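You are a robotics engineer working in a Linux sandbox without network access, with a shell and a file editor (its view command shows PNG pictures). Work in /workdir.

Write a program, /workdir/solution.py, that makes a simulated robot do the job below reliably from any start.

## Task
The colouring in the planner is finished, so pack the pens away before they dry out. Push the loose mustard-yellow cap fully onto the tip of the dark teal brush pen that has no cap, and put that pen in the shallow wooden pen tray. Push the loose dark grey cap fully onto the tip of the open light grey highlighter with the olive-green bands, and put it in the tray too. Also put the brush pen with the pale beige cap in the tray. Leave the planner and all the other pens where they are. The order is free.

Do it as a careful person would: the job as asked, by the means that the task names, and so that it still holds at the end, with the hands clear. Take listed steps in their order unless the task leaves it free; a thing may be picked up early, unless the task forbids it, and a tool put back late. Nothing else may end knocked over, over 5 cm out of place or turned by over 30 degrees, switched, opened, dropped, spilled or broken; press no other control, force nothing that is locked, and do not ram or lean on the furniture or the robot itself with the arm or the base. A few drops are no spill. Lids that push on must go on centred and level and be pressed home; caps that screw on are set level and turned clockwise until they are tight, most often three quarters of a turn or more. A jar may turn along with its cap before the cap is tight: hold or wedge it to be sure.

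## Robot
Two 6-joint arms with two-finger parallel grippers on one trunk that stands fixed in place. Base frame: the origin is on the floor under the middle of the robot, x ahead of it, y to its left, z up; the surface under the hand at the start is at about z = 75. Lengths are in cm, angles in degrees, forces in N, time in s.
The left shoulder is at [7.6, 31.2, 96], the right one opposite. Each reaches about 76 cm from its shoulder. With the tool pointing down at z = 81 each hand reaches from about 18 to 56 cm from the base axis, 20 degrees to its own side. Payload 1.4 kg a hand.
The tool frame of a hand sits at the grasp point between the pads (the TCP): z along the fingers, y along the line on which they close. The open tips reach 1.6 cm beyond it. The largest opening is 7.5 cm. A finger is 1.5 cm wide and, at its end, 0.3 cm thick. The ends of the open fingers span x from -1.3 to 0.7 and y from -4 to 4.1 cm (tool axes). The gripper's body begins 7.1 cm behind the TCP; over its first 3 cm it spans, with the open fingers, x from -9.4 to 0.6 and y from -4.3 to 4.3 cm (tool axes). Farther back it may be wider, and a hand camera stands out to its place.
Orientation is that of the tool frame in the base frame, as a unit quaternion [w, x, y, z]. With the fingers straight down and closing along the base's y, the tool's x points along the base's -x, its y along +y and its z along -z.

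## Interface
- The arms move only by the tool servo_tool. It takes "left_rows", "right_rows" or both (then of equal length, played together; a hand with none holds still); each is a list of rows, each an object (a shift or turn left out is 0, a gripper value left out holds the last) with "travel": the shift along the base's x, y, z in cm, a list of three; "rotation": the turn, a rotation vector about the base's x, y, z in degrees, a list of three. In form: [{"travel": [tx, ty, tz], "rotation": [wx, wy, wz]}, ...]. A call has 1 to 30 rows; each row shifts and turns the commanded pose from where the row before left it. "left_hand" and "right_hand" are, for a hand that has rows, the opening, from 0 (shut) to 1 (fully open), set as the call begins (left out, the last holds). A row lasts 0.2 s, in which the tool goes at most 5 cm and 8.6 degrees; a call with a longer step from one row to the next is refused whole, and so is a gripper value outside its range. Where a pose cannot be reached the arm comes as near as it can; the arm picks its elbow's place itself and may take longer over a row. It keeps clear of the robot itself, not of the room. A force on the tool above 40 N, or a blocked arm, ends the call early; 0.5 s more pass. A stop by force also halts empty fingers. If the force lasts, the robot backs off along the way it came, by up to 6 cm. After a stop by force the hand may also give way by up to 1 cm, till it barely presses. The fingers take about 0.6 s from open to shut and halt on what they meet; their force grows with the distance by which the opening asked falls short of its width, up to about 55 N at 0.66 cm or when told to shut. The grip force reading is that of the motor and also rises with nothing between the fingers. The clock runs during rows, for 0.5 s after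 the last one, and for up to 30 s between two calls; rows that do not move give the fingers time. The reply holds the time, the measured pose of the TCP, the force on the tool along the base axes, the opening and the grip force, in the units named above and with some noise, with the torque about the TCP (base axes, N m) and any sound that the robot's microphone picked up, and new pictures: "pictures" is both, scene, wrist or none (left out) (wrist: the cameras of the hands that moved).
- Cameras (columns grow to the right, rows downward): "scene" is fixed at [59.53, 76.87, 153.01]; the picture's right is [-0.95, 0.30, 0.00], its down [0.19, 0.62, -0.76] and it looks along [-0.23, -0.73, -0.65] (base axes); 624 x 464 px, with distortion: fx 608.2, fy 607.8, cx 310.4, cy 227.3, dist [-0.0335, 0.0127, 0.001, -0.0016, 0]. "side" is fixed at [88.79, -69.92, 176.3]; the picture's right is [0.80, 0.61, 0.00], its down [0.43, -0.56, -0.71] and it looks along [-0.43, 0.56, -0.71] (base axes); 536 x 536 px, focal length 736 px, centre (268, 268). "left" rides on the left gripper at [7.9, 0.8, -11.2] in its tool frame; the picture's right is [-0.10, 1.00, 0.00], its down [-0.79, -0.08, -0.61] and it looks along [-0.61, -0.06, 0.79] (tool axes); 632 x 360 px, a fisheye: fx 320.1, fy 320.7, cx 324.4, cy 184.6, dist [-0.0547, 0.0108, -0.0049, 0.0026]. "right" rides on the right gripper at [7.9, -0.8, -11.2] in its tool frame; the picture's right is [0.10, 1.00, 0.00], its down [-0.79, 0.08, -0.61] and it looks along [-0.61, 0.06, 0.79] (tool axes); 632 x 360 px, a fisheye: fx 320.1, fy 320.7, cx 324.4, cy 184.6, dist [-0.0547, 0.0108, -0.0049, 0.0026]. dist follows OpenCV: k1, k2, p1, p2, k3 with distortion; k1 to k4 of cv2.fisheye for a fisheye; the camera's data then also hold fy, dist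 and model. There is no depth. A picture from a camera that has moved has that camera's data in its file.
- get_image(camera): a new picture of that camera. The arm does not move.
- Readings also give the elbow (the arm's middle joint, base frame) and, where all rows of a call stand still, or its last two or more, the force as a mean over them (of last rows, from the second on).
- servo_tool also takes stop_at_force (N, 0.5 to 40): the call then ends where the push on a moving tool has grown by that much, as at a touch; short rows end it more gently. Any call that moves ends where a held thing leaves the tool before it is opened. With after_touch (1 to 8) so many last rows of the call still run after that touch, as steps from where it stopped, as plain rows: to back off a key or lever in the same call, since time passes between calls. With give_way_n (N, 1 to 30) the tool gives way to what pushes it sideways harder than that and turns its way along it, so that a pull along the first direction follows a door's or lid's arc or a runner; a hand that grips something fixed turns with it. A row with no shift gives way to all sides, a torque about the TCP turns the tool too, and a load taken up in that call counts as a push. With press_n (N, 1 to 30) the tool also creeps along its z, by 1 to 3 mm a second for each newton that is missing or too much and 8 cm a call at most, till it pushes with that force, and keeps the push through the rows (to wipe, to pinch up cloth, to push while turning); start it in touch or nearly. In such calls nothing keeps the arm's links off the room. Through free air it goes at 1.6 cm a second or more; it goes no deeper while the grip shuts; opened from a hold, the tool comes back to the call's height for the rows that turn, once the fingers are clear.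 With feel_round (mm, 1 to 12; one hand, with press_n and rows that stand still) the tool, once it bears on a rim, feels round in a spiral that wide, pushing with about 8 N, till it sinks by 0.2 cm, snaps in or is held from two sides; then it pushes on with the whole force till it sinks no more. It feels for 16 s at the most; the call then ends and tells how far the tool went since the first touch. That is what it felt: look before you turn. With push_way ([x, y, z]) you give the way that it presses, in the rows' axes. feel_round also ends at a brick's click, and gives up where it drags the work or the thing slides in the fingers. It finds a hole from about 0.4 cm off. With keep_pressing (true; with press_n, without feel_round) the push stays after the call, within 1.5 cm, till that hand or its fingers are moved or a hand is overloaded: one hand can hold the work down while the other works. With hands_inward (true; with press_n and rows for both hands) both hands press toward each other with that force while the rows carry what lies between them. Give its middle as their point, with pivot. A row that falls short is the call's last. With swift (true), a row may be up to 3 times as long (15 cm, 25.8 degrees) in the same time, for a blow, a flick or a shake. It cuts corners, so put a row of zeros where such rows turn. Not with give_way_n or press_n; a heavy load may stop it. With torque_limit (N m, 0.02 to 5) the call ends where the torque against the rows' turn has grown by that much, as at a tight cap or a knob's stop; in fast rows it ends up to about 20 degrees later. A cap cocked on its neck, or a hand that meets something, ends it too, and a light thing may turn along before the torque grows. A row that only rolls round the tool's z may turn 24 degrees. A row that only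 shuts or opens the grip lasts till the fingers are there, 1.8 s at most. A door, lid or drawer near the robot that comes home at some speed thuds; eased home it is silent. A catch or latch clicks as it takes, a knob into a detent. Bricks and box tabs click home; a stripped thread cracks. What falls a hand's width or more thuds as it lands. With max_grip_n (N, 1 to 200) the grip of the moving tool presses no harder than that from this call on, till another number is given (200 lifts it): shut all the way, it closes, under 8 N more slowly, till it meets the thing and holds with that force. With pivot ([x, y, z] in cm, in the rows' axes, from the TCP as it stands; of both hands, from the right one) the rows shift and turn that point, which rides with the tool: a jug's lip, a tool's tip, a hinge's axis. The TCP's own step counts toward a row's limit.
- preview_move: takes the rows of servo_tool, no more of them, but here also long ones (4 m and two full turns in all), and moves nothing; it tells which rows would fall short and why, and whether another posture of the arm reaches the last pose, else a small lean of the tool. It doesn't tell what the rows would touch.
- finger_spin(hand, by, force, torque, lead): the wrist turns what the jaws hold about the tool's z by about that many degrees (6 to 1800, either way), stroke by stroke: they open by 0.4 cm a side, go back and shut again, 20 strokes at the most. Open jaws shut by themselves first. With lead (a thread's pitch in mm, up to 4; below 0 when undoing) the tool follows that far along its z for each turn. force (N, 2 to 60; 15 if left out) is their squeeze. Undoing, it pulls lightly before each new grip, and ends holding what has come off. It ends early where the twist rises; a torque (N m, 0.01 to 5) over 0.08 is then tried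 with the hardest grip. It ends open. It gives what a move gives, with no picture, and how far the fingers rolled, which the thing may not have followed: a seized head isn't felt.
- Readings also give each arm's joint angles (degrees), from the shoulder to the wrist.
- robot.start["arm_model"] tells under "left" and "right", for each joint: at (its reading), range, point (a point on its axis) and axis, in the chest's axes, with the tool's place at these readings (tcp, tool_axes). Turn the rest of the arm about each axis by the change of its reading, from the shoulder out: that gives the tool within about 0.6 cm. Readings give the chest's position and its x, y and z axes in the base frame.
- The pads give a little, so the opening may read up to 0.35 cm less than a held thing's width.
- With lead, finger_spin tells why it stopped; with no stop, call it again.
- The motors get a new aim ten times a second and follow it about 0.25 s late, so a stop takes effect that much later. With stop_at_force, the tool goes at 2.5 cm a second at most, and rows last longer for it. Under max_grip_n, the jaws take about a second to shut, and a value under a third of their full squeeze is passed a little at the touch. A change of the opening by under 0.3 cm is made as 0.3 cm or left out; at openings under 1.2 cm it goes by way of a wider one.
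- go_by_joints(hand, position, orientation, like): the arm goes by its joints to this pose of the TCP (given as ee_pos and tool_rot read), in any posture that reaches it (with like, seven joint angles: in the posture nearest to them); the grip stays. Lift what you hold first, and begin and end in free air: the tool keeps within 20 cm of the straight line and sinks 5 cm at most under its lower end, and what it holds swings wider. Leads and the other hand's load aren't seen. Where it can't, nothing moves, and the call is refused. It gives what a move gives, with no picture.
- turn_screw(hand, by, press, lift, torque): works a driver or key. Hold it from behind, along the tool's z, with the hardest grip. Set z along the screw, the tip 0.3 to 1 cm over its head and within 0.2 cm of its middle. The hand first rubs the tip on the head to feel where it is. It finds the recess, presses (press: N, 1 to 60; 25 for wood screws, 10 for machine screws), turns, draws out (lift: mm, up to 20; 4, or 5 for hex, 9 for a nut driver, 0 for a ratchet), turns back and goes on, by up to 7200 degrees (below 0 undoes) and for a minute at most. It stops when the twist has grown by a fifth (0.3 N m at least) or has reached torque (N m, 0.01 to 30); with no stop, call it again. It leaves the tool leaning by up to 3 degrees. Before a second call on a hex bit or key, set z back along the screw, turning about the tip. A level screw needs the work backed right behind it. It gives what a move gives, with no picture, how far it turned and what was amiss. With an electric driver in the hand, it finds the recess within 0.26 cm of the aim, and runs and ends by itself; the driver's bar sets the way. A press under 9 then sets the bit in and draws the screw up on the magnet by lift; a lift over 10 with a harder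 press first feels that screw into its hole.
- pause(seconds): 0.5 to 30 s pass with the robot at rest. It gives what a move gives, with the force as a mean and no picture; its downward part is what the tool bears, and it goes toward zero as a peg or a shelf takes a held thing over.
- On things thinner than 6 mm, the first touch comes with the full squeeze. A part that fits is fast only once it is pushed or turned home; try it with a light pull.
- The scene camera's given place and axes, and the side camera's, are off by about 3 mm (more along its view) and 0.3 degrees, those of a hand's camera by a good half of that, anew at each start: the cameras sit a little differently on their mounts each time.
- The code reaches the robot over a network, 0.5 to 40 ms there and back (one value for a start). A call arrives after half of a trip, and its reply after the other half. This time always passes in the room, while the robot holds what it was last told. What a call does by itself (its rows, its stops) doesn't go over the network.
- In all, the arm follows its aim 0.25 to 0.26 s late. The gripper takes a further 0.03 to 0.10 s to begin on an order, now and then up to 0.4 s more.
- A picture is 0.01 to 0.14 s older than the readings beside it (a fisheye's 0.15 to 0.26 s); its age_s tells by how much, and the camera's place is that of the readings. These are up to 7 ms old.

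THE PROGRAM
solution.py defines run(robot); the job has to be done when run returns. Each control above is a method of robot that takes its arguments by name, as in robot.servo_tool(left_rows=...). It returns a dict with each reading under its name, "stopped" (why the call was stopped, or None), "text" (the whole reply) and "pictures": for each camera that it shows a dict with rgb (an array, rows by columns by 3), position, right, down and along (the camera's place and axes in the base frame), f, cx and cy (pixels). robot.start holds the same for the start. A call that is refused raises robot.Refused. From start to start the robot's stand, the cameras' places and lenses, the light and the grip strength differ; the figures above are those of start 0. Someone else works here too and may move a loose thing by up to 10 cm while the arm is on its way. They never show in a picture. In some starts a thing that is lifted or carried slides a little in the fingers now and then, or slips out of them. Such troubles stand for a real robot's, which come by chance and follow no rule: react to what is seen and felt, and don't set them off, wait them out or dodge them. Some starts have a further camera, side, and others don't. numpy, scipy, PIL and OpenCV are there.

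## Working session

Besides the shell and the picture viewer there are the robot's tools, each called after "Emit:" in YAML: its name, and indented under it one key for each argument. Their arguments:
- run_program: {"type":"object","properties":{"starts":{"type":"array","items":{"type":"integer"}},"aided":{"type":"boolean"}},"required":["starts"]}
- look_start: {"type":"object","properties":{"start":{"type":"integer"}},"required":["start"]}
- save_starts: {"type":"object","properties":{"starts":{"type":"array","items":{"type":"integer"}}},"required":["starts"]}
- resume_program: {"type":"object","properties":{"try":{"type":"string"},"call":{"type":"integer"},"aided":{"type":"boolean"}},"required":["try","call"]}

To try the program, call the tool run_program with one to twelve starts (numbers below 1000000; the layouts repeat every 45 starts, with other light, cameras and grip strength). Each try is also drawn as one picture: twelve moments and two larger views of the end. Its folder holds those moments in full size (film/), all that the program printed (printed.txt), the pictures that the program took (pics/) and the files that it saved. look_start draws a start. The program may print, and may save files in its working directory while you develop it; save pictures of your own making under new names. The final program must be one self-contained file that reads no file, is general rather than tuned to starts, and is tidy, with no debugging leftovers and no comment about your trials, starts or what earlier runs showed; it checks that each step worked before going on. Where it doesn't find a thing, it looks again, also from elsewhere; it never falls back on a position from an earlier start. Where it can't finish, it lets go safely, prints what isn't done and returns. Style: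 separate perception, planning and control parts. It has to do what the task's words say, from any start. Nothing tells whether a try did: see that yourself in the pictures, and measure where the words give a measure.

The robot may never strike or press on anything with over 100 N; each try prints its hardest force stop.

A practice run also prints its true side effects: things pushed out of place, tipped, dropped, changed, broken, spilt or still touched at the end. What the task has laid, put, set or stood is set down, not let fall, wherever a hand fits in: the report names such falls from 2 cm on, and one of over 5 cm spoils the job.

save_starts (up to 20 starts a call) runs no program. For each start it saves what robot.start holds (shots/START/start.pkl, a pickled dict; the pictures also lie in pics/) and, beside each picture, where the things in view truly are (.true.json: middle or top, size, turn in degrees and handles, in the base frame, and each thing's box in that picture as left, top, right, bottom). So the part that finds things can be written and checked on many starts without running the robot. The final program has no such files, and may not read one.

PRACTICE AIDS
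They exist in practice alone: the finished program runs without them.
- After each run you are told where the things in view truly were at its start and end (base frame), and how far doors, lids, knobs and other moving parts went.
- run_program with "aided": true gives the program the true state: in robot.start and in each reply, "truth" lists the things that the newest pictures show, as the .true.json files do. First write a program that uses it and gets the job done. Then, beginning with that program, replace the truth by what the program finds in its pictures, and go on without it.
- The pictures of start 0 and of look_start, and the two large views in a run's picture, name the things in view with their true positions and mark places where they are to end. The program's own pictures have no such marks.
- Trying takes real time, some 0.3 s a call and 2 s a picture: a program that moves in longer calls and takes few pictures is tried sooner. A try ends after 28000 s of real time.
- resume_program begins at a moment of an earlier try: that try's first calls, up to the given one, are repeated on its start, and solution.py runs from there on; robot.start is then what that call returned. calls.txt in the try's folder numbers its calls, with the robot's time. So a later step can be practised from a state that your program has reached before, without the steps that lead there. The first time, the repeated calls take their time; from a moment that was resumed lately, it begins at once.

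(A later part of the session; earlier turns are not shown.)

```bash
cd /workdir; cat src/e_control.py; cat dev/tail.py dev/exp_drop.py
```

```text
# ======================================================================
# Control
# ======================================================================

FULL_OPENING = 7.5
OVERSHOOT = 0.5
DRAG = np.array([0.28, 0.62, 0.31, 0.3, 0.32, 0.28])  # by which friction keeps each joint behind its aim


class Trouble(Exception):
    """A step did not work out; the table has to be looked at again."""


class Arm:
    """One arm: its measured joint angles `q`, its commanded ones `aim`, and the rod that it holds, in tool axes.
    A joint comes to rest short of its aim by `bias`, and by `drag` against the way that it moved."""

    def __init__(self, start, side):
        self.side, self.sign = side, 1 if side == "left" else -1
        self.kin, self.held = Kinematics(start, side), None
        self.read(start)
        self.aim, self.bias, self.drag, self.lessons = self.q, np.zeros(6), DRAG, 0

    def read(self, reply):
        tool = Rotation.from_quat(np.roll(reply[self.side + "_tool_rot"], -1)).as_matrix()
        self.q = self.kin.read_joints(np.array(reply[self.side + "_ee_pos"]), tool)
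        self.opening = reply[self.side + "_grip_width"]

    @property
    def pose(self):
        return self.kin.pose(self.q)

    @property
    def load(self):
        return self.held.carried(*self.pose)

    @property
    def grips(self):
        return -0.45 < self.opening - 2 * self.held.kind.radius < 0.55

    def sight_load(self, view):
        """Note by the hand's own view how its load now sits."""
        fit = fit_held(self.held, view)
        if fit.good:
            self.held = fit.rod.in_hand(*self.pose)

    def learn(self, goal, way):
        """Correct bias and drag by what a short move missed; most so in a new posture."""
        gain, self.lessons = max(0.6 - 0.1 * self.lessons, 0.3), self.lessons + 1
        self.bias = np.clip(self.bias + gain * (goal - self.q), -2, 2)
        self.drag = np.clip(self.drag + gain / 3 * (goal - self.q) * way, 0.7 * DRAG, 1.5 * DRAG)

    def regain_aim(self):
        """In free air: correct an aim of which track was lost at a stop.  Gives whether it was."""
        astray = np.abs(self.aim - self.q).max() > 2
        if astray:
            self.aim, self.bias = self.q, np.zeros(6)
        return astray

    def rows(self, path, pace):
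        """Servo rows that take the commanded pose through these joint angles, each within a pace and a swing."""
        tcps, tools, _, _ = self.kin.chain(np.vstack([self.aim, path]))
        rows = []
        for shift, spin in zip(np.diff(tcps, axis=0), turn_vector(tools[1:] @ np.swapaxes(tools[:-1], 1, 2))):
            count = int(max(norm(shift) / pace, norm(spin) / 7.5)) + 1
            rows += [{"travel": (shift / count).tolist(), "rotation": (spin / count).tolist()}] * count
        return rows


class Rig:
    """Both arms' motions and cameras."""

    def __init__(self, robot, scene):
        self.robot, self.scene, self.heard = robot, scene, []
        self.arms = Arm(robot.start, "left"), Arm(robot.start, "right")

    def other(self, arm):
        return self.arms[arm is self.arms[0]]

    def read(self, reply):
        for arm in self.arms:
            arm.read(reply)
        return reply

    def play(self, paths, pace=3.5, rest=2, opening=None):
        """Run the arms' commanded poses along their paths together."""
        rows = {arm: arm.rows(path, pace) for arm, path in paths.items()}
        leads = {arm: arm.aim - arm.q for arm in paths}
        total = max(map(len, rows.values())) + rest
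        for first in range(0, total, 30):
            call = {arm.side + "_rows": (own + [{}] * total)[first:min(first + 30, total)] for arm, own in rows.items()}
            if opening is not None:
                call.update({arm.side + "_hand": opening / FULL_OPENING for arm in paths})
            try:
                reply = self.read(self.robot.servo_tool(**call))
            except self.robot.Refused as refusal:
                reply = {"stopped": str(refusal)}
            self.heard += str(reply.get("heard") or "").split()
            if reply["stopped"] or "out of reach" in reply["text"]:
                for arm in paths:
                    arm.aim = arm.q if reply["stopped"] else arm.q + leads[arm]
                raise Trouble(f"a move was cut short: {reply['stopped'] or 'out of reach'}")
        for arm, path in paths.items():
            arm.aim = path[-1]

    def check_grips(self):
        """Make sure that whatever is meant to be held still is."""
        lost = [arm for arm in self.arms if arm.held and not arm.grips]
        names = " and the ".join(arm.held.kind.name for arm in lost)
        for arm in lost:
            arm.held = None
        if lost:
            raise Trouble(f"the {names} is not between the fingers")

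    def set_fingers(self, arm, opening):
        self.play({arm: [arm.aim]}, rest=3, opening=opening)

    def let_go(self, arm, wider):
        held, arm.held = arm.held, None
        self.set_fingers(arm, 2 * held.kind.radius + wider)

    def travel(self, arm, tcp, tool, opening=None):
        """Bring a hand to a pose over the things on the table."""
        goal = arm.kin.joints(tcp, tool)
        for _ in range(2):
            path = plan_path(self.scene, arm, self.other(arm), goal) if arm.kin.margin(goal) > 0 else None
            if path is None:
                raise Trouble(f"the {arm.side} hand has no free way")
            self.play({arm: path}, opening=opening)
            self.check_grips()
            arm.lessons = 0
            if not arm.regain_aim():
                return
        raise Trouble(f"the {arm.side} hand fell short")

    def glide(self, arm, tcp, tool, tries=1, tolerance=0.06, opening=None, pace=0.8):
        """Move a hand straight to a pose, aiming each joint beyond its friction.  Gives how far off it ends."""
        for _ in range(tries):
            start, attitude = arm.pose
            share = np.linspace(0, 1, int(norm(tcp - start) / pace) + 2)[:, None]
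            path = arm.kin.joints(start + share * (tcp - start), turn(share * turn_vector(tool @ attitude.T)) @ attitude)
            if arm.kin.margin(path[-1]) < 0:
                raise Trouble(f"the {arm.side} hand is at the end of its reach")
            way = np.sign(path[-1] - arm.q) * (np.abs(path[-1] - arm.q) > 0.04)
            aims = path + way * arm.drag
            self.play({arm: np.vstack([aims, *[aims[-1]] * 3, path[-1]]) + arm.bias}, rest=0, opening=opening)
            arm.learn(path[-1], way)
            self.check_grips()
            if norm(arm.pose[0] - tcp) < tolerance:
                break
        return arm.pose[0] - tcp

    def touch(self, arm, tcp, tool, pace=0.8):
        """Glide toward a pose from which something may keep the hand; nothing is learnt from falling short."""
        learnt = arm.bias, arm.drag, arm.lessons
        off = self.glide(arm, tcp, tool, pace=pace)
        arm.bias, arm.drag, arm.lessons = learnt
        return off

    def land(self, arm, tcp, tool):
        """Lower a hand gently till it bears on something at about this pose.  Gives how far above that it stays."""
        return self.touch(arm, tcp - OVERSHOOT * UP, tool, pace=0.3)[2] - OVERSHOOT

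    def shift(self, arm, by):
        tcp, tool = arm.pose
        return self.touch(arm, tcp + by, tool)

    def stand_by(self, arm):
        """Take a hand to its waiting pose; if the other hand bars the way, that one goes first."""
        other, (tcp, tool) = self.other(arm), waiting_pose(arm)
        if norm(arm.pose[0] - tcp) > 2:
            if plan_path(self.scene, arm, other, arm.kin.joints(tcp, tool)) is None:
                self.travel(other, *waiting_pose(other))
            self.travel(arm, tcp, tool)

    def recover(self):
        """After trouble: note what has been lost, raise both hands, and part them if they are close."""
        for arm in self.arms:
            if arm.held and not arm.grips:
                arm.held = None
        for arm, other in (self.arms, self.arms[::-1]):
            by = max(CLEAR_Z - lowest(*arm.pose, arm.held, arm.opening), 0) * UP
            if gap_between(*figure(arm.kin, arm.q, arm.held), *figure(other.kin, other.q, other.held)) < 4:
                wider = by + 2.5 * unit((arm.pose[0] - other.pose[0]) * [1, 1, 0])
                if np.isfinite(posture_cost(self.scene, arm.kin, (arm.pose[0] + wider)[None], arm.pose[1][None], None)):
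                    by = wider
            if norm(by) > 0.5:
                with contextlib.suppress(Trouble):
                    self.shift(arm, by)

    def look(self, *arms):
        """New views from these hands' cameras, each with the other arm masked."""
        reply = self.read(self.robot.servo_tool(**{arm.side + "_rows": [{}] for arm in arms}, pictures="wrist"))
        self.check_grips()
        views = [View(reply["pictures"][arm.side], arm.kin, arm.q, arm.opening) for arm in arms]
        for view, other in zip(views, map(self.other, arms)):
            view.hide_fingers(*other.pose, other.opening, 6)
            view.hide_balls(other.kin.body(other.q)[FINGER_BALLS:], BODY_RADII[FINGER_BALLS:])
        return views


# ---------------- development only
import pickle, time, traceback
np.set_printoptions(suppress=True, linewidth=200, precision=2)
VERBOSE = 2
_NAMES = {"open brush pen": "ochre brush pen", "mustard cap": "ochre pen cap", "open highlighter": "olive highlighter", "grey cap": "olive highlighter cap",
          "beige-capped pen": "sand brush pen", "capped highlighter": "olive highlighter", "capped brush pen": "ochre brush pen"}
class Rec:
    def __init__(s, robot): s.r = robot; s.start = robot.start; s.log = [('start', {}, robot.start)]; s.Refused = robot.Refused; s.notes = []
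    def __getattr__(s, n):
        f = getattr(s.r, n)
        def g(**k):
            o = f(**k); s.log.append((n, k, o))
            m = [l for l in o['text'].split('\n') if not l.startswith(('left_', 'right_', 'chest', 'time', 'left joints', 'right joints', 'truth', 'Picture', 'picture'))]
            if n == 'servo_tool' and (o.get('stopped') or o.get('heard') or 'reach' in o['text']): say('MSG', o.get('stopped'), o.get('heard'), str(m)[:300])
            return o
        return g
def say(*a, loud=False):
    line = f"[{len(REC.log)-1} t{REC.log[-1][2].get('time', 0):.0f}] " + ' '.join(str(x) for x in a)
    REC.notes.append(line)
    if loud: print(line)
def _truth(name):
    for t in REC.log[-1][2].get('truth', []):
        if t['name'] == _NAMES.get(name, name) and 'centre' in t: return np.array(t['centre']), t.get('yaw'), t.get('tilt')
def _fmt(r): return f"{r.kind.name} mid {r.middle} hd {heading_of(r.way):.1f} rise {np.degrees(np.arcsin(r.way[2])):.1f}"
def _wrap(cls, name, after=None, before=None):
    f = getattr(cls, name) if cls else globals()[name]
    def g(*a, **k):
        if before: before(*a, **k)
        r = f(*a, **k)
        if after: after(r, *a, **k)
        return r
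    if cls: setattr(cls, name, g)
    else: globals()[name] = g
def _snap(tag, job):
    STATES.append((len(REC.log) - 1, tag, pickle.dumps(dict(err=[a.kin.error for a in job.rig.arms], aim=[a.aim for a in job.rig.arms],
        held=[a.held and (a.held.kind.name, a.held.front, a.held.way) for a in job.rig.arms], tray=job.scene.tray and (job.scene.tray.middle, job.scene.tray.heading, job.scene.tray.edge),
        rods={k.name: (r.front, r.way) for k, r in job.scene.rods.items()}, bare=np.packbits(job.scene.bare), capped=[p in job.capped for p in PAIRS]))))
STATES = []
_wrap(Job, '__init__', after=lambda r, job, robot: globals().__setitem__('JOB', job))
_wrap(Job, 'cap', before=lambda job, p: _snap('cap', job)); _wrap(Job, 'pack', before=lambda job, p: _snap('pack', job))
_wrap(Rig, 'look', after=lambda r, *a: _snap('look', JOB))
_wrap(None, 'calibrate', after=lambda r, v: say('calibrated', r))
_wrap(Job, 'survey', after=lambda r, job: say('survey', job.scene.tray, *['\n      ' + _fmt(x) for x in job.scene.rods.values()]))
_wrap(Handling, 'take', before=lambda s, h: say('TAKE', h.held.kind.name, h.arm.side, f'back {h.held.pad_place:.1f} way', h.held.way), after=lambda r, s, h: say(' width', h.arm.opening))
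_wrap(Handling, 'put', before=lambda s, a, p: say('PUT', a.side, _fmt(p)))
_wrap(Capping, 'carry_out', before=lambda s: say('MEET', s.pen_arm.side, s.meeting.tip, heading_of(s.meeting.way).round(), s.meeting.way[2].round(2), np.array(s.meeting.rolls)), after=lambda r, s: say('CAPPED'))
_wrap(None, 'recognise', after=lambda r, rod, v: len(v) == 1 and say(' spot', _fmt(r[0]), f'sure {r[1]:.2f}', 'moved', r[0].middle - rod.middle, 'T', _truth(rod.kind.name)))
_wrap(None, 'fit_held', after=lambda f, h, v: say(' load', _fmt(f.rod), f'sup {f.support:.2f}', f.lengths, f.anchors, f'back {h.pad_place:.2f}>{f.rod.in_hand(v.tcp, v.tool).pad_place:.2f}', 'T', _truth(f.rod.kind.name)))
_wrap(None, 'fit_facing', after=lambda f, h, v, o, c: say(' face', _fmt(f.rod), f'sup {f.support:.2f}', f.lengths, 'moved', f.rod.in_hand(v.tcp, v.tool).at(1) - h.at(1), f.rod.in_hand(v.tcp, v.tool).way, 'T', _truth(f.rod.kind.name)))
def _gap(a): p, c = a[0].load, a[1].load; return f'gap {(c.front - p.front) @ p.way:.2f} miss {norm(np.cross(c.front - p.front, p.way)):.2f} skew {angle_between(p.way, -c.way):.1f}'
_wrap(Capping, 'sight', after=lambda r, s: say(' SIGHT', r, _gap(s.arms)))
_wrap(Capping, 'thread', after=lambda r, s: say(' THREADED', r, _gap(s.arms)))
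_wrap(Capping, 'cap_pose', before=lambda s, g: VERBOSE > 1 and say(f'   to {g:.2f} from', _gap(s.arms)))
_wrap(Capping, 'seat', after=lambda r, s: say(' SEATED', r))
_wrap(Handling, 'tuck', after=lambda r, s, *a: say(' tucked', _fmt(r)))
_wrap(Rig, 'glide', after=lambda r, s, a, *x, **k: VERBOSE > 1 and say('   glide', a.side, r))
_wrap(Capping, 'press', after=lambda r, s, rest, f, *a: say(f'  press {f:.1f}', _gap(s.arms), s.rig.heard, 'strain', *[np.abs(x.aim - x.q).max().round(1) for x in s.arms], 'lag', *[norm(x.kin.pose(x.aim)[0] - x.pose[0]).round(1) for x in s.arms]))
_wrap(Trouble, '__init__', before=lambda s, t: say('TROUBLE', t))
ROUNDS = 1
_run = run
def run(robot):
    global REC
    REC = Rec(robot); t = time.process_time()
    try: _run(REC)
    except Exception: say(traceback.format_exc(), loud=True)
    finally:
        say('end cpu', round(time.process_time() - t), loud=True)
        open('notes.txt', 'w').write('\n'.join(REC.notes) + '\n'); pickle.dump(REC.log, open('log.pkl', 'wb')); pickle.dump(STATES, open('states.pkl', 'wb'))

# experiment: let both caps go over the tray's own row of pens, then look
def drop_over(job, arm, point, rng):
    rig = job.rig
    tcp, tool = waiting_pose(arm)
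    way = direction(rng.uniform(0, 360))
    for _ in range(200):
        tool = hand_axes(direction(rng.uniform(0, 360)), rng.uniform(-10, 10), rng.uniform(-10, 10))
        tcp = np.r_[point[:2], 85.0]; tcp[2] += CLEAR_Z + 0.5 - lowest(tcp, tool, arm.held, arm.opening)
        way = direction(rng.choice([-90, 90]) + rng.uniform(-30, 30))
        if min(arm.kin.margin(arm.kin.joints(tcp + k * way, tool)) for k in (-6, 6)) > 12 and np.isfinite(posture_cost(job.scene, arm.kin, tcp[None], tool[None], None)): break
    rig.stand_by(rig.other(arm)); rig.travel(arm, tcp - 3 * way, tool)
    path = arm.kin.joints(tcp + np.array([-1.0, 1.5, 4, 6])[:, None] * way, np.array([tool] * 4))
    arm.held = None
    rig.play({arm: path}, opening=3.0); rig.play({arm: [arm.aim]}, rest=6)
def _run(robot):
    job = Job(robot); job.survey(); rng = np.random.default_rng(int(abs(robot.start['right_ee_pos'][0] * 1000)))
    for kind in (GREY_CAP, MUSTARD_CAP):
        job.handling.take(job.routes(kind).best(lambda h: 0).hold)
        arm = job.holder(kind); p = job.scene.tray.point(rng.uniform(-7, 7), rng.uniform(1, 8), 0); say('DROP', kind.name, p)
        drop_over(job, arm, p, rng)
    job.survey()
    for kind in (GREY_CAP, MUSTARD_CAP):
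        t = [t for l in REC.log[-12:] for t in l[2].get('truth', []) if t['name'] == _NAMES[kind.name] and 'centre' in t]
        say('LANDED', kind.name, t and t[-1], loud=True)
        if not t: continue
        t = t[-1]; way = direction(t['yaw'] + 90); rod = Rod(kind, np.array(t['centre']) + way * kind.length / 2, way)
        holds = list(holds_for(job.rig.arms, kind, False)); hold = min(holds, key=lambda h: h.cost + reach(job.scene, h.arm.kin, h.held, rod.as_array, PICK_ROLLS)[0][0] * 0.1)
        try:
            roll = job.handling.hover(hold.arm, hold.held, rod, PICK_ROLLS, FULL_OPENING); job.rig.look(hold.arm); say('CLOSE', kind.name)
            tcp, tool = resting_pose(job.scene, hold.held, rod, roll); job.rig.glide(hold.arm, tcp + 2.2 * UP, tool, opening=5.0); job.rig.look(hold.arm); say('CLOSE', kind.name)
            job.rig.shift(hold.arm, 2 * UP)
        except Trouble: pass
    _snap('end', job)
```

```bash
cd /workdir; cat src/f_job.py; cat dev/replay.py
```

```text
# ======================================================================
# The job
# ======================================================================

# The left hand's places for looking the table over, as (TCP, heading, roll, lean); the right hand's are mirrored.
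SURVEY = (((25, 30, 97), 180, 0, 5), ((38, 26, 96), 180, 0, 0), ((33, 6, 95), 170, 0, 0),
          ((33, -14, 86), 30, -50, 0), ((34, 24, 89), 110, 0, 0), ((47, 22, 91), 175, 0, -15), ((34, 20, 89), 250, 0, 0))
SURVEY_SHIFTS = ((0, 0, 0), (-2, 5, -3), (1, 2, -5), (-1, 10, -2))
ATTEMPTS = 4
ROUNDS = 2
HARDEST_PUSH = 24.0


class Handling:
    """Taking a thing and putting it down, each checked by sight and feel."""

    def __init__(self, rig, scene):
        self.rig, self.scene = rig, scene

    def hover(self, arm, held, place, rolls, opening=None):
        """Bring a hand over the pose in which its load is at a resting place.  Gives the hand's roll."""
        (cost,), (roll,) = reach(self.scene, arm.kin, held, place.as_array, rolls)
        if not np.isfinite(cost):
            raise Trouble(f"the {place.kind.name} is out of the {arm.side} hand's reach there")
        tcp, tool = resting_pose(self.scene, held, place, roll)
        self.rig.stand_by(self.rig.other(arm))
        self.rig.travel(arm, tcp + HOVER * UP, tool, opening)
        return roll

    def spot(self, arm, rod):
        """Look closely at a resting thing and note just where it is."""
        self.scene.rods.pop(rod.kind, None)
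        rod, sureness = recognise(rod, self.rig.look(arm))
        if sureness < SURE:
            raise Trouble(f"the {rod.kind.name} does not show where it was")
        self.scene.rods[rod.kind] = rod
        return rod

    def take(self, hold):
        rig, arm, held = self.rig, hold.arm, hold.held
        rod = self.scene.rods[held.kind]
        roll = self.hover(arm, held, rod, PICK_ROLLS, FULL_OPENING)
        room = self.scene.room(rod.at(held.pad_place), rod.kind)
        for height, opening in ((2.2, 5.0), (1.5, np.clip(2 * room - 1.3, 1.9, 3.2))):
            rod = self.spot(arm, rod)
            tcp, tool = resting_pose(self.scene, held, rod, roll)
            rig.glide(arm, tcp + height * UP, tool, tries=2, tolerance=0.15, opening=opening)
        if rod.standing:
            rig.glide(arm, tcp, tool, tries=2, tolerance=0.15)
        elif rig.land(arm, tcp, tool) > 0.6:
            raise Trouble(f"the fingers do not get down beside the {rod.kind.name}")
        rig.set_fingers(arm, 0.0)
        arm.held = self.scene.rods.pop(rod.kind).in_hand(tcp, tool).centred
        rig.check_grips()
        rig.shift(arm, HOVER * UP)
        arm.sight_load(rig.look(arm)[0])

    def sight_place(self, arm, place):
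        """Look at the load, and make sure that its place is still what it was."""
        view = self.rig.look(arm)[0]
        arm.sight_load(view)
        view.hide_balls(arm.load.spine(25), np.full(25, 0.9))
        if self.scene.tray.inside(place.middle) > 0 and not self.scene.tray_stays(view):
            raise Trouble("the tray does not show where it was")
        if not is_bare(view, place):
            raise Trouble(f"the place for the {place.kind.name} is not free")

    def tuck(self, arm, place, roll):
        """Dip one end of a pen that only just fits into the tray, and slide it up to the wall,
        so that the other end is sure to clear the rim.  Gives the place that the pen is then over."""
        def pose(end, shift):
            return holding_pose(arm.held, dipped(place, end, shift), roll)

        end = max((1, -1), key=lambda end: arm.kin.margin(arm.kin.joints(*pose(end, 0))))
        tcp, tool = pose(end, -0.7)
        self.rig.glide(arm, tcp + 1.2 * UP, tool)
        for shift in (-0.7, 0.5):
            self.rig.touch(arm, *pose(end, shift))
        return Rod(place.kind, place.at(-0.45 * end), place.way)

    def put(self, arm, place):
        rig = self.rig
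        roll = self.hover(arm, arm.held, place, PUT_ROLLS)
        for height in (2.2, 1.7):
            self.sight_place(arm, place)
            tcp, tool = resting_pose(self.scene, arm.held, place, roll)
            rig.glide(arm, tcp + height * UP, tool, tries=2, tolerance=0.12)
        if 0 < self.scene.tray.inside(place.middle) and place.kind.length > 2 * Tray.INNER[0] - 2:
            place = self.tuck(arm, place, roll)
            tcp, tool = resting_pose(self.scene, arm.held, place, roll)
        if rig.land(arm, tcp, tool) > 0.65:
            raise Trouble(f"the {place.kind.name} does not go down")
        rig.let_go(arm, 0.8)
        self.scene.rods[place.kind] = place
        rig.shift(arm, HOVER * UP)
        rig.set_fingers(arm, FULL_OPENING)
        self.spot(arm, place)


class Capping:
    """Pushing the cap in one hand onto the pen in the other; the pen's hand ends with the capped pen."""

    def __init__(self, rig, arms, pair, meeting):
        self.rig, self.arms, self.pair, self.meeting = rig, arms, pair, meeting
        self.pen_arm, self.cap_arm = arms
        pen_tcp, cap_tcp = (meeting.pose(arm.held, role)[0] for role, arm in enumerate(arms))
        self.span = (cap_tcp - pen_tcp) @ meeting.way

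    @property
    def overlap(self):
        """How far the pen's tip is inside the cap."""
        pen, cap = self.pen_arm.load, self.cap_arm.load
        return (pen.front - cap.front) @ pen.way

    @property
    def miss(self):
        """How far the cap's mouth is off the pen's axis."""
        pen, cap = self.pen_arm.load, self.cap_arm.load
        return norm(np.cross(cap.front - pen.front, pen.way))

    def sight(self):
        """Note where both cameras show the pen and the cap.  Gives whether they do so plainly."""
        views, depth, plain = self.rig.look(*self.arms), self.overlap, True
        for arm, own, other, covered in zip(self.arms, views, views[::-1], (depth + 0.45, 0.0)):
            if depth < -0.3:
                arm.sight_load(own)
            fit = fit_facing(arm.held, own, other, covered)
            if fit.support > 0.4 and fit.lengths[0] > 0.5:
                arm.held = fit.rod.in_hand(*arm.pose)
            plain &= fit.support > 0.5 and fit.lengths.min() > 0.3
        return plain

    def cap_pose(self, gap):
        """The pose of the cap's hand with the mouth on the pen's axis, this far before its tip."""
        pen = self.pen_arm.load
        self.meeting = Meeting(pen.front, pen.way, self.meeting.rolls)
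        return self.meeting.pose(self.cap_arm.held, 1, gap)

    def line_up(self):
        """Bring the cap close before the tip, as true as the cameras tell."""
        for gap in (1.4, 0.65, 0.55, 0.45):
            self.rig.glide(self.cap_arm, *self.cap_pose(gap), tries=3, tolerance=0.2 * gap)
            if self.sight() and gap < 1 and self.miss < 0.25:
                return

    def slide_to(self, depth):
        """Slide the cap this far over the pen; where its rim catches, draw it back a little and try again."""
        for _ in range(4):
            self.rig.touch(self.cap_arm, *self.cap_pose(-depth))
            if self.overlap > min(depth - 0.5, self.pair.depth - 1.2):
                return True
            self.rig.touch(self.cap_arm, *self.cap_pose(0.45 - self.overlap))
        return False

    def thread(self):
        """Slide the cap over the pen's tip in short steps.  Gives whether the tip went in."""
        for gap, tries in ((0.3, 3), (0.0, 2), (-0.35, 1), (-0.75, 1)):
            for _ in range(tries):
                (self.rig.glide if gap > 0 else self.rig.touch)(self.cap_arm, *self.cap_pose(gap))
                if self.miss < 0.14:
                    break
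        self.sight()
        if self.miss > 0.42 or self.overlap < 0.3:
            return False
        depths = np.arange(self.pair.depth - 0.2, 1.0, -0.7)[::-1]
        return all(map(self.slide_to, depths)) and self.miss < 0.42

    def aims(self, rest, force):
        """The arms' aims with which they push toward each other from their postures at rest."""
        return [q + arm.kin.strain(q, force * self.meeting.push(role), self.meeting.tip)
                for role, (arm, q) in enumerate(zip(self.arms, rest))]

    def bearable(self, rest, force):
        """Whether both arms can push with this force."""
        return all(arm.kin.margin(aim) > 0 and norm(arm.kin.pose(aim)[0] - arm.kin.pose(q)[0]) < MOST_LAG
                   for arm, q, aim in zip(self.arms, rest, self.aims(rest, force)))

    def press(self, rest, force):
        """Let the hands push toward each other with a force, or pull if it is below 0."""
        self.rig.play({arm: [aim] for arm, aim in zip(self.arms, self.aims(rest, force))}, pace=1.0)
        self.rig.check_grips()

    def seat(self):
        """Push harder and harder till the cap snaps home, then try it with a light pull.  Gives whether it is fast."""
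        tcp, tool = self.cap_arm.pose
        rest = self.pen_arm.q, self.cap_arm.kin.joints(tcp + (self.pair.depth - self.overlap) * self.meeting.push(1), tool)
        most = max(force for force in np.arange(0, HARDEST_PUSH + 0.1, 0.5) if self.bearable(rest, force))
        self.rig.heard = []
        try:
            for force in np.r_[3, 7, np.arange(10, most, 2), most]:
                self.press(rest, force)
                if self.rig.heard or (force > 5 and self.overlap < self.pair.depth - 0.5):
                    break
            self.press(rest, force / 2)
        finally:
            self.press(rest, 0.0)
        if "snap" not in self.rig.heard:
            return False
        before = self.overlap
        self.press(rest, -2.5)
        parted = before - self.overlap
        self.press(rest, 0.0)
        return parted < 0.7 and "pop" not in self.rig.heard

    def part(self, gap):
        """Draw the cap's hand straight back along the pen, to about this gap."""
        for _ in range(3):
            way = self.pen_arm.load.way if self.pen_arm.held else self.meeting.way
            short = self.span + gap - (self.cap_arm.pose[0] - self.pen_arm.pose[0]) @ way
            if short > 0.5:
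                self.rig.shift(self.cap_arm, short * way)

    def carry_out(self):
        rig, pen_arm, cap_arm = self.rig, self.pen_arm, self.cap_arm
        taken = [arm.held for arm in self.arms]
        rig.travel(pen_arm, *self.meeting.pose(pen_arm.held, 0))
        rig.glide(pen_arm, *self.meeting.pose(pen_arm.held, 0), tries=2, tolerance=0.3)
        rig.travel(cap_arm, *self.meeting.pose(cap_arm.held, 1, STAND_OFF))
        try:
            self.sight()
            for _ in range(4):
                self.line_up()
                if self.thread() and self.seat():
                    break
                self.part(1.4)
            else:
                raise Trouble(f"the {self.pair.cap.name} does not go on")
        except Trouble:
            self.part(STAND_OFF)
            raise
        finally:
            for arm, held in zip(self.arms, taken):
                if arm.held:
                    arm.held = Rod(held.kind, held.at(held.pad_place - arm.held.pad_place), held.way)
        pen_arm.held = Rod(self.pair.capped, pen_arm.held.at(self.pair.depth - self.pair.cap.length), pen_arm.held.way)
        rig.let_go(cap_arm, 2.0)
        rig.shift(cap_arm, -3.5 * cap_arm.pose[1][:, 2])


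class Job:
    """What to do next, by what is known of the table and what the hands hold."""

    def __init__(self, robot):
        self.scene = Scene()
        self.rig = Rig(robot, self.scene)
        self.handling = Handling(self.rig, self.scene)
        self.surveys, self.setbacks, self.calibrated, self.stale = 0, 0, False, True
        self.capped, self.chance = set(), np.random.default_rng(0)

    @property
    def free_arms(self):
        return [arm for arm in self.rig.arms if not arm.held]

    def holder(self, kind):
        return next((arm for arm in self.rig.arms if arm.held and arm.held.kind is kind), None)

    def scatter(self, costs):
        """Costs with some chance added after setbacks, so that a plan that fails is not tried for ever."""
        return costs + self.setbacks * self.chance.random(np.shape(costs))

    def survey(self):
        """Look the table over with the empty hands, each time from other places."""
        shift, views = SURVEY_SHIFTS[self.surveys % len(SURVEY_SHIFTS)], []
        self.surveys += 1
        for arm in self.free_arms:
            self.rig.stand_by(self.rig.other(arm))
            for tcp, heading, roll, lean in SURVEY:
                tool = hand_axes(direction(heading * arm.sign), roll * arm.sign, lean)
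                self.rig.travel(arm, np.add(tcp, shift) * [1, arm.sign, 1], tool, FULL_OPENING)
                views += self.rig.look(arm)
        if not self.calibrated:
            self.calibrated = calibrate(views) > 300
            if not self.calibrated:
                raise Trouble("the hands' views of the table do not agree")
        kinds = [BEIGE_PEN]
        for pair in PAIRS:
            kinds += [pair.capped] if pair in self.capped else [pair.pen, pair.cap]
        if views:
            self.scene.update(TableMap(views), [kind for kind in kinds if not self.holder(kind)])
        if self.scene.tray is None:
            raise Trouble("the tray is not found")

    def routes(self, kind):
        if kind not in self.scene.rods:
            raise Trouble(f"the {kind.name} is not found")
        return Routes(self.scene, self.free_arms, self.scene.rods[kind], self.scatter)

    def put_aside(self, arm, places=None, costs=None):
        """Put a hand's load down at the cheapest of these places, or else at a free one near by."""
        if places is None:
            places, costs = staging_places(self.scene, arm.load, arm.held.way[2] > 0.65)
        costs = self.scatter(costs + reach(self.scene, arm.kin, arm.held, places, PUT_ROLLS)[0])
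        if not np.isfinite(costs.min(initial=np.inf)):
            raise Trouble(f"there is no place to put the {arm.held.kind.name} down")
        self.handling.put(arm, places.pick(costs.argmin()))

    def advance(self, step):
        if not np.isfinite(step.cost):
            raise Trouble(f"the {step.hold.held.kind.name} cannot be reached")
        self.handling.take(step.hold)
        if step.places is not None:
            self.put_aside(step.hold.arm, step.places, step.onward)

    def cap(self, pair):
        """One step toward a capped pen."""
        arms = self.holder(pair.pen), self.holder(pair.cap)
        unsuited = [arm for arm in self.rig.arms if arm.held and not np.isfinite(capping_cost(arm.held, pair))]
        if unsuited:
            return self.put_aside(unsuited[0])
        if all(arms):
            self.rig.stand_by(arms[1])
            meeting = plan_meeting(self.scene, arms, pair, self.scatter)
            if meeting is None or self.setbacks % 4 == 3:
                self.setbacks += 1
                return self.put_aside(self.chance.choice(arms))
            try:
                return Capping(self.rig, arms, pair, meeting).carry_out()
            finally:
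                if self.holder(pair.capped):
                    self.capped.add(pair)
        missing = [kind for kind in (pair.cap, pair.pen) if not self.holder(kind)]
        if any(arms) and missing[0] not in self.scene.rods:
            self.stale = True
            return self.put_aside(arms[0] or arms[1])
        routes = [self.routes(kind) for kind in missing]
        options = [[route.best(lambda hold: capping_cost(hold.held, pair) if hold.arm is arm else np.inf)
                    for route, arm in zip(routes, order)] for order in (self.free_arms, self.free_arms[::-1])]
        steps = min(options, key=lambda steps: sum(step.cost for step in steps))
        if any(arms) and not np.isfinite(steps[0].cost):
            return self.put_aside(arms[0] or arms[1])
        self.advance(min(steps, key=lambda step: step.places is None))

    def pack(self, kind):
        """One step toward a capped pen in the tray."""
        strays = [arm for arm in self.rig.arms if arm.held and arm.held.kind is not kind]
        if strays:
            return self.put_aside(strays[0])
        arm, (places, costs) = self.holder(kind), tray_places(self.scene, kind)

        def packing_cost(hold):
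            return (reach(self.scene, hold.arm.kin, hold.held, places, PUT_ROLLS)[0] + costs).min()

        if arm is None:
            self.advance(self.routes(kind).best(packing_cost))
        elif np.isfinite(packing_cost(Hold(arm, arm.held, 0))):
            self.put_aside(arm, places, costs)
        else:
            self.put_aside(arm)

    def persist(self, done, step=None):
        """Take steps till something is done, looking the table over anew after each trouble."""
        self.setbacks = 0
        for _ in range(4 * ATTEMPTS):
            try:
                if self.stale:
                    self.rig.recover()
                    self.survey()
                    self.stale = False
                if done():
                    return
                step()
            except Trouble as trouble:
                print(f"Trouble: {trouble}.")
                self.stale, self.setbacks = True, self.setbacks + 1
                if self.setbacks >= ATTEMPTS:
                    return

    def undone(self):
        """What is left to do, in words."""
        left = [f"the {pair.cap.name} is not on its pen" for pair in PAIRS if pair not in self.capped]
        pens = [pair.capped for pair in PAIRS] + [BEIGE_PEN]
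        return left + [f"the {kind.name} is not seen in the tray" for kind in pens if not self.scene.packed(kind)]

    def work(self):
        """Cap and pack the pens, then empty the hands and look the result over."""
        for pair in PAIRS:
            self.persist(lambda: pair in self.capped, lambda: self.cap(pair))
            if pair in self.capped:
                self.persist(lambda: self.scene.packed(pair.capped), lambda: self.pack(pair.capped))
        self.persist(lambda: self.scene.packed(BEIGE_PEN), lambda: self.pack(BEIGE_PEN))
        for arm in self.rig.arms:
            self.persist(lambda: not arm.held, lambda: self.put_aside(arm))
        self.stale = True
        self.persist(lambda: True)

    def withdraw(self):
        """Let go of anything still held, just above the table, and take the hands clear."""
        for arm in self.rig.arms:
            try:
                if arm.held:
                    self.rig.shift(arm, (TABLE_Z - lowest(*arm.pose, arm.held, arm.opening)) * UP)
                    self.rig.let_go(arm, 1.0)
                    self.rig.shift(arm, HOVER * UP)
                self.rig.stand_by(arm)
            except Trouble as trouble:
                print(f"Trouble: {trouble}.")


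def run(robot):
    job = Job(robot)
    for _ in range(ROUNDS):
        job.work()
        if not job.undone():
            break
    job.withdraw()
    print("Not done: " + "; ".join(job.undone()) + "." if job.undone() else "All three pens lie capped in the tray.")
exec(open('/workdir/dev/fake.py').read())
class Stub:
    Refused=RuntimeError
    def __init__(s,start): s.start=start
    def servo_tool(s,**k): return s.reply
_cache={}
def load_run(run):
    if run not in _cache:
        _cache.clear(); d=sorted(glob.glob(f'/workdir/runs/{run}*'))[0]
        _cache[run]=pickle.load(open(d+'/log.pkl','rb')),pickle.load(open(d+'/states.pkl','rb'))
    return _cache[run]
def job_at(run,n):
    log,states=load_run(run); st=pickle.loads([s for s in states if s[0]<=n][-1][2])
    stub=Stub(log[0][2]); J=Job(stub); stub.reply=log[n][2]; J.rig.read(stub.reply); S=J.scene
    for a,e,aim,h in zip(J.rig.arms,st['err'],st['aim'],st['held']):
        a.kin.error=e; a.aim=aim; a.held=h and Rod(KINDS[h[0]],h[1],h[2])
    if st['tray']: S.tray=Tray(*st['tray'])
    S.rods={KINDS[k]:Rod(KINDS[k],*v) for k,v in st['rods'].items()}
    S.bare=np.unpackbits(st['bare'])[:S.bare.size].reshape(S.bare.shape)>0; S.spacing=ndimage.distance_transform_edt(S.bare)*S.plan.step
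    J.capped={p for p,c in zip(PAIRS,st['capped']) if c}
    arms=[a for a in J.rig.arms if a.side in stub.reply.get('pictures',{})]
    J.rig.check_grips=lambda:None
    return J,(J.rig.look(*arms) if arms else [])
def show(v,rods=(),k=1,centre=None,size=None,mask=True):
    im=v.rgb[...,::-1].copy()
    if mask: im[...,2]=np.where(v.clear>0,im[...,2],np.minimum(im[...,2].astype(int)+50,255))
    im=cv2.resize(im,None,fx=k,fy=k,interpolation=cv2.INTER_CUBIC)
    for r in rods: draw_rod(im,v,r,(0,255,0),k)
    if centre is not None:
        c=(v.project(centre)*k).astype(int); im=np.pad(im,((size[1],size[1]),(size[0],size[0]),(0,0)))
        im=im[c[1]+size[1]//2:c[1]+size[1]*3//2,c[0]+size[0]//2:c[0]+size[0]*3//2]
    return np.ascontiguousarray(im)
def survey_views(run,n):
    import re
    log,states=load_run(run); notes=open(sorted(glob.glob(f'/workdir/runs/{run}*'))[0]+'/notes.txt').read()
    looks=[s[0] for s in states if s[1]=='look' and s[0]<=n]; marks=[int(x) for x in re.findall(r'\[(\d+) t\d+\] (?:survey| spot| load| face|TROUBLE)',notes)]
    last=max([m for m in marks if m<n],default=0); later=[s[0] for s in states if s[0]>=n and s[1]!='look']+[states[-1][0]]
    J,_=job_at(run,later[0]); V=[]
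    for l in looks:
        if l>last:
            for v in job_at(run,l)[1]: v.kin.error=[a for a in J.rig.arms if a.side==v.kin.side][0].kin.error; v.place(); v.n=l; V.append(v)
    return J,V
def surveys_of(run):
    import re
    return sorted({int(x) for x in re.findall(r'\[(\d+) t\d+\] survey',open(sorted(glob.glob(f'/workdir/runs/{run}*'))[0]+'/notes.txt').read())})
def fmt(r): return f"{r.middle} hd {heading_of(r.way):.0f} rise {np.degrees(np.arcsin(r.way[2])):.0f}"
```

```bash
cd /workdir; cat dev/v8.py; cat dev/t51.py; cat dev/fake.py | head -40; ls runs | tail -30; grep -h LANDED runs/020*/notes.txt | cut -c1-260
```

```text
exec(open('/workdir/dev/replay.py').read())
import re
ims=[]
for run in sys.argv[1:]:
    log,_=load_run(run); notes=open(f'/workdir/runs/{run}/notes.txt').read()
    for n,name in re.findall(r'\[(\d+) t\d+\] CLOSE (\w+)',notes)[::2]:
        n=int(n); J,V=job_at(run,n); t=truth(log[n][2],'ochre pen cap' if name=='mustard' else 'olive highlighter cap')
        im=show(V[0],(),2,np.array(t['centre']),(320,300),False); cv2.putText(im,f"{run[4:]} {n} z{t['centre'][2]}",(2,14),0,.5,(255,255,255),1); ims.append(im)
while len(ims)%4: ims.append(ims[0]*0)
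cv2.imwrite('/workdir/out/a.png',np.vstack([np.hstack(ims[i:i+4]) for i in range(0,len(ims),4)]))
# for every logged survey and kind: sureness of the true candidate and of the best false one
exec(open('/workdir/dev/replay.py').read())
NAMES={BRUSH_PEN:'ochre brush pen',MUSTARD_CAP:'ochre pen cap',HIGHLIGHTER:'olive highlighter',GREY_CAP:'olive highlighter cap',BEIGE_PEN:'sand brush pen',PAIRS[0].capped:'olive highlighter',PAIRS[1].capped:'ochre brush pen'}
for run in sys.argv[1:]:
  log,_=load_run(run)
  for n in surveys_of(run):
    try: J,V=survey_views(run,n)
    except Exception as e: print(run,n,'skip',e); continue
    if len(V)<3: continue
    T=TableMap(V); tray=J.scene.tray; allowed=T.on_table&~tray.taken(T.plan.xy); out=[]
    kinds=[BEIGE_PEN]+[k for p in PAIRS for k in([p.capped] if p in J.capped else [p.pen,p.cap])]
    for kind in kinds:
        if J.holder(kind): continue
        t=[truth(log[v.n][2],NAMES[kind]) for v in V]; t=[x for x in t if x and 'centre' in x]
        res=[recognise(g,V) for g in T.lying(kind,allowed)+(T.standing(kind,allowed) if kind is GREY_CAP else [])]
        res.sort(key=lambda e:-e[1]); ok=[e for e in res if t and norm(np.array(t[0]['centre'])-e[0].middle)<1.5]
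        best=ok[0] if ok else None
        bad=[e for e in res if best is None or norm(e[0].middle-best[0].middle)>1.5 or e[0].way@best[0].way<0.9]
        x=f"{kind.name.replace('capped','c')[:7]} {best[1] if best else -1:.2f}/{bad[0][1] if bad else 0:.2f}"
        if kind is BRUSH_PEN: x+=f" m{taper_misfit(best[0],V) if best else -1:.3f}/{min([taper_misfit(e[0],V) for e in bad],default=1):.3f}"
        if kind is GREY_CAP and best and not best[0].standing: x+=f" ring {ring_gleam(best[0],V):.2f}"
        if bad and bad[0][1]>0.2: x+=f" !{bad[0][0].middle[:2].round()}"
        out.append(x)
    print(run,n,len(V),' | '.join(out),flush=True)
exec(open('/workdir/dev/load.py').read())
KINDS={k.name:k for k in(BRUSH_PEN,MUSTARD_CAP,BEIGE_PEN,HIGHLIGHTER,GREY_CAP,PAIRS[0].capped,PAIRS[1].capped)}
def scene_of(run):
    m,h,e,R,bare,sp=pickle.load(open(f'/workdir/out/scene_{run}.pkl','rb'))
    S=Scene(); S.tray=Tray(m,h,e); S.rods={KINDS[n]:Rod(KINDS[n],*v) for n,v in R.items()}; S.bare=bare; S.spacing=sp
    log,K,V=calibrated(run); A=[Arm(log[0][2],s) for s in K]
    for a in A: a.kin.error=K[a.side].error
    return S,A
015_start1
015_start2
015_start3
015_start8
015_start9
016_start0
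016_start1
017_start0
018_start0
018_start1
018_start10
018_start3
018_start8
018_start9
019_start10
019_start11
019_start12
019_start13
019_start14
019_start15
019_start16
019_start17
019_start18
019_start19
020_start0
020_start1
020_start2
020_start3
020_start5
020_start6
[86 t220] LANDED grey cap {'name': 'olive highlighter cap', 'centre': [36.3, 1.3, 76.2], 'size': [1.4, 1.1, 3.6], 'yaw': 180.0, 'tilt': 91, 'foot_top_z': [75.5, 76.8]}
[92 t238] LANDED mustard cap {'name': 'ochre pen cap', 'centre': [37.4, 4.7, 77.1], 'size': [1.4, 1.2, 4.8], 'yaw': -175.0, 'tilt': 91, 'foot_top_z': [76.5, 77.7]}
[90 t225] LANDED grey cap {'name': 'olive highlighter cap', 'centre': [25.0, -1.5, 76.0], 'size': [1.4, 1.1, 3.6], 'yaw': -89.0, 'tilt': 91, 'foot_top_z': [75.1, 76.8]}
[95 t238] LANDED mustard cap {'name': 'ochre pen cap', 'centre': [28.8, -1.3, 76.8], 'size': [1.4, 1.2, 4.8], 'yaw': -100.0, 'tilt': 86, 'foot_top_z': [75.7, 77.8]}
[88 t221] LANDED grey cap {'name': 'olive highlighter cap', 'centre': [20.7, 2.2, 77.0], 'size': [1.4, 1.1, 3.6], 'yaw': -126.0, 'tilt': 101, 'foot_top_z': [75.9, 78.1]}
[93 t234] LANDED mustard cap {'name': 'ochre pen cap', 'centre': [32.3, 9.1, 77.2], 'size': [1.4, 1.2, 4.8], 'yaw': -66.0, 'tilt': 92, 'foot_top_z': [76.5, 77.9]}
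[88 t225] LANDED grey cap {'name': 'olive highlighter cap', 'centre': [29.6, 7.5, 76.1], 'size': [1.4, 1.1, 3.6], 'yaw': 91.0, 'tilt': 91, 'foot_top_z': [75.3, 77.0]}
[94 t244] LANDED mustard cap {'name': 'ochre pen cap', 'centre': [32.8, 3.8, 77.1], 'size': [1.4, 1.2, 4.8], 'yaw': -47.0, 'tilt': 91, 'foot_top_z': [76.5, 77.7]}
[87 t218] LANDED grey cap {'name': 'olive highlighter cap', 'centre': [28.2, 4.1, 77.0], 'size': [1.4, 1.1, 3.6], 'yaw': 167.0, 'tilt': 90, 'foot_top_z': [76.2, 77.9]}
[93 t236] LANDED mustard cap {'name': 'ochre pen cap', 'centre': [37.2, -0.4, 77.2], 'size': [1.4, 1.2, 4.8], 'yaw': -60.0, 'tilt': 94, 'foot_top_z': [76.4, 78.0]}
```

```bash
cd /workdir; python3 dev/v8.py 020_start0 020_start1 020_start2 020_start3 020_start5; cat runs/020_start6/notes.txt | tail -20 | cut -c1-200
```

```text
[58 t150]  load mustard cap mid [32.96 28.37 79.96] hd -0.1 rise 0.2 sup 1.00 [1.] 2 back 2.40>2.36 T (array([32.8, 28.2, 79.9]), -89.0, 91)
[58 t150]  width 1.2
[58 t150] DROP mustard cap [22.98  4.1   0.  ]
[61 t160] MSG None None ["left hand out of reach, approached as far as the arm can: row 4 (row 4: the arm would meet the robot's body; short by 0.4 cm and 0.0 degrees)"]
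[61 t160] TROUBLE a move was cut short: out of reach
[61 t160] Traceback (most recent call last):
  File "solution.py", line 2043, in run
    try: _run(REC)
         ~~~~^^^^^
  File "solution.py", line 2068, in _run
    drop_over(job, arm, p, rng)
    ~~~~~~~~~^^^^^^^^^^^^^^^^^^
  File "solution.py", line 2062, in drop_over
    rig.play({arm: path}, opening=3.0); rig.play({arm: [arm.aim]}, rest=6)
    ~~~~~~~~^^^^^^^^^^^^^^^^^^^^^^^^^^
  File "solution.py", line 1472, in play
    raise Trouble(f"a move was cut short: {reply['stopped'] or 'out of reach'}")
<run_path>.Trouble: a move was cut short: out of reach

[61 t160] end cpu 16
```

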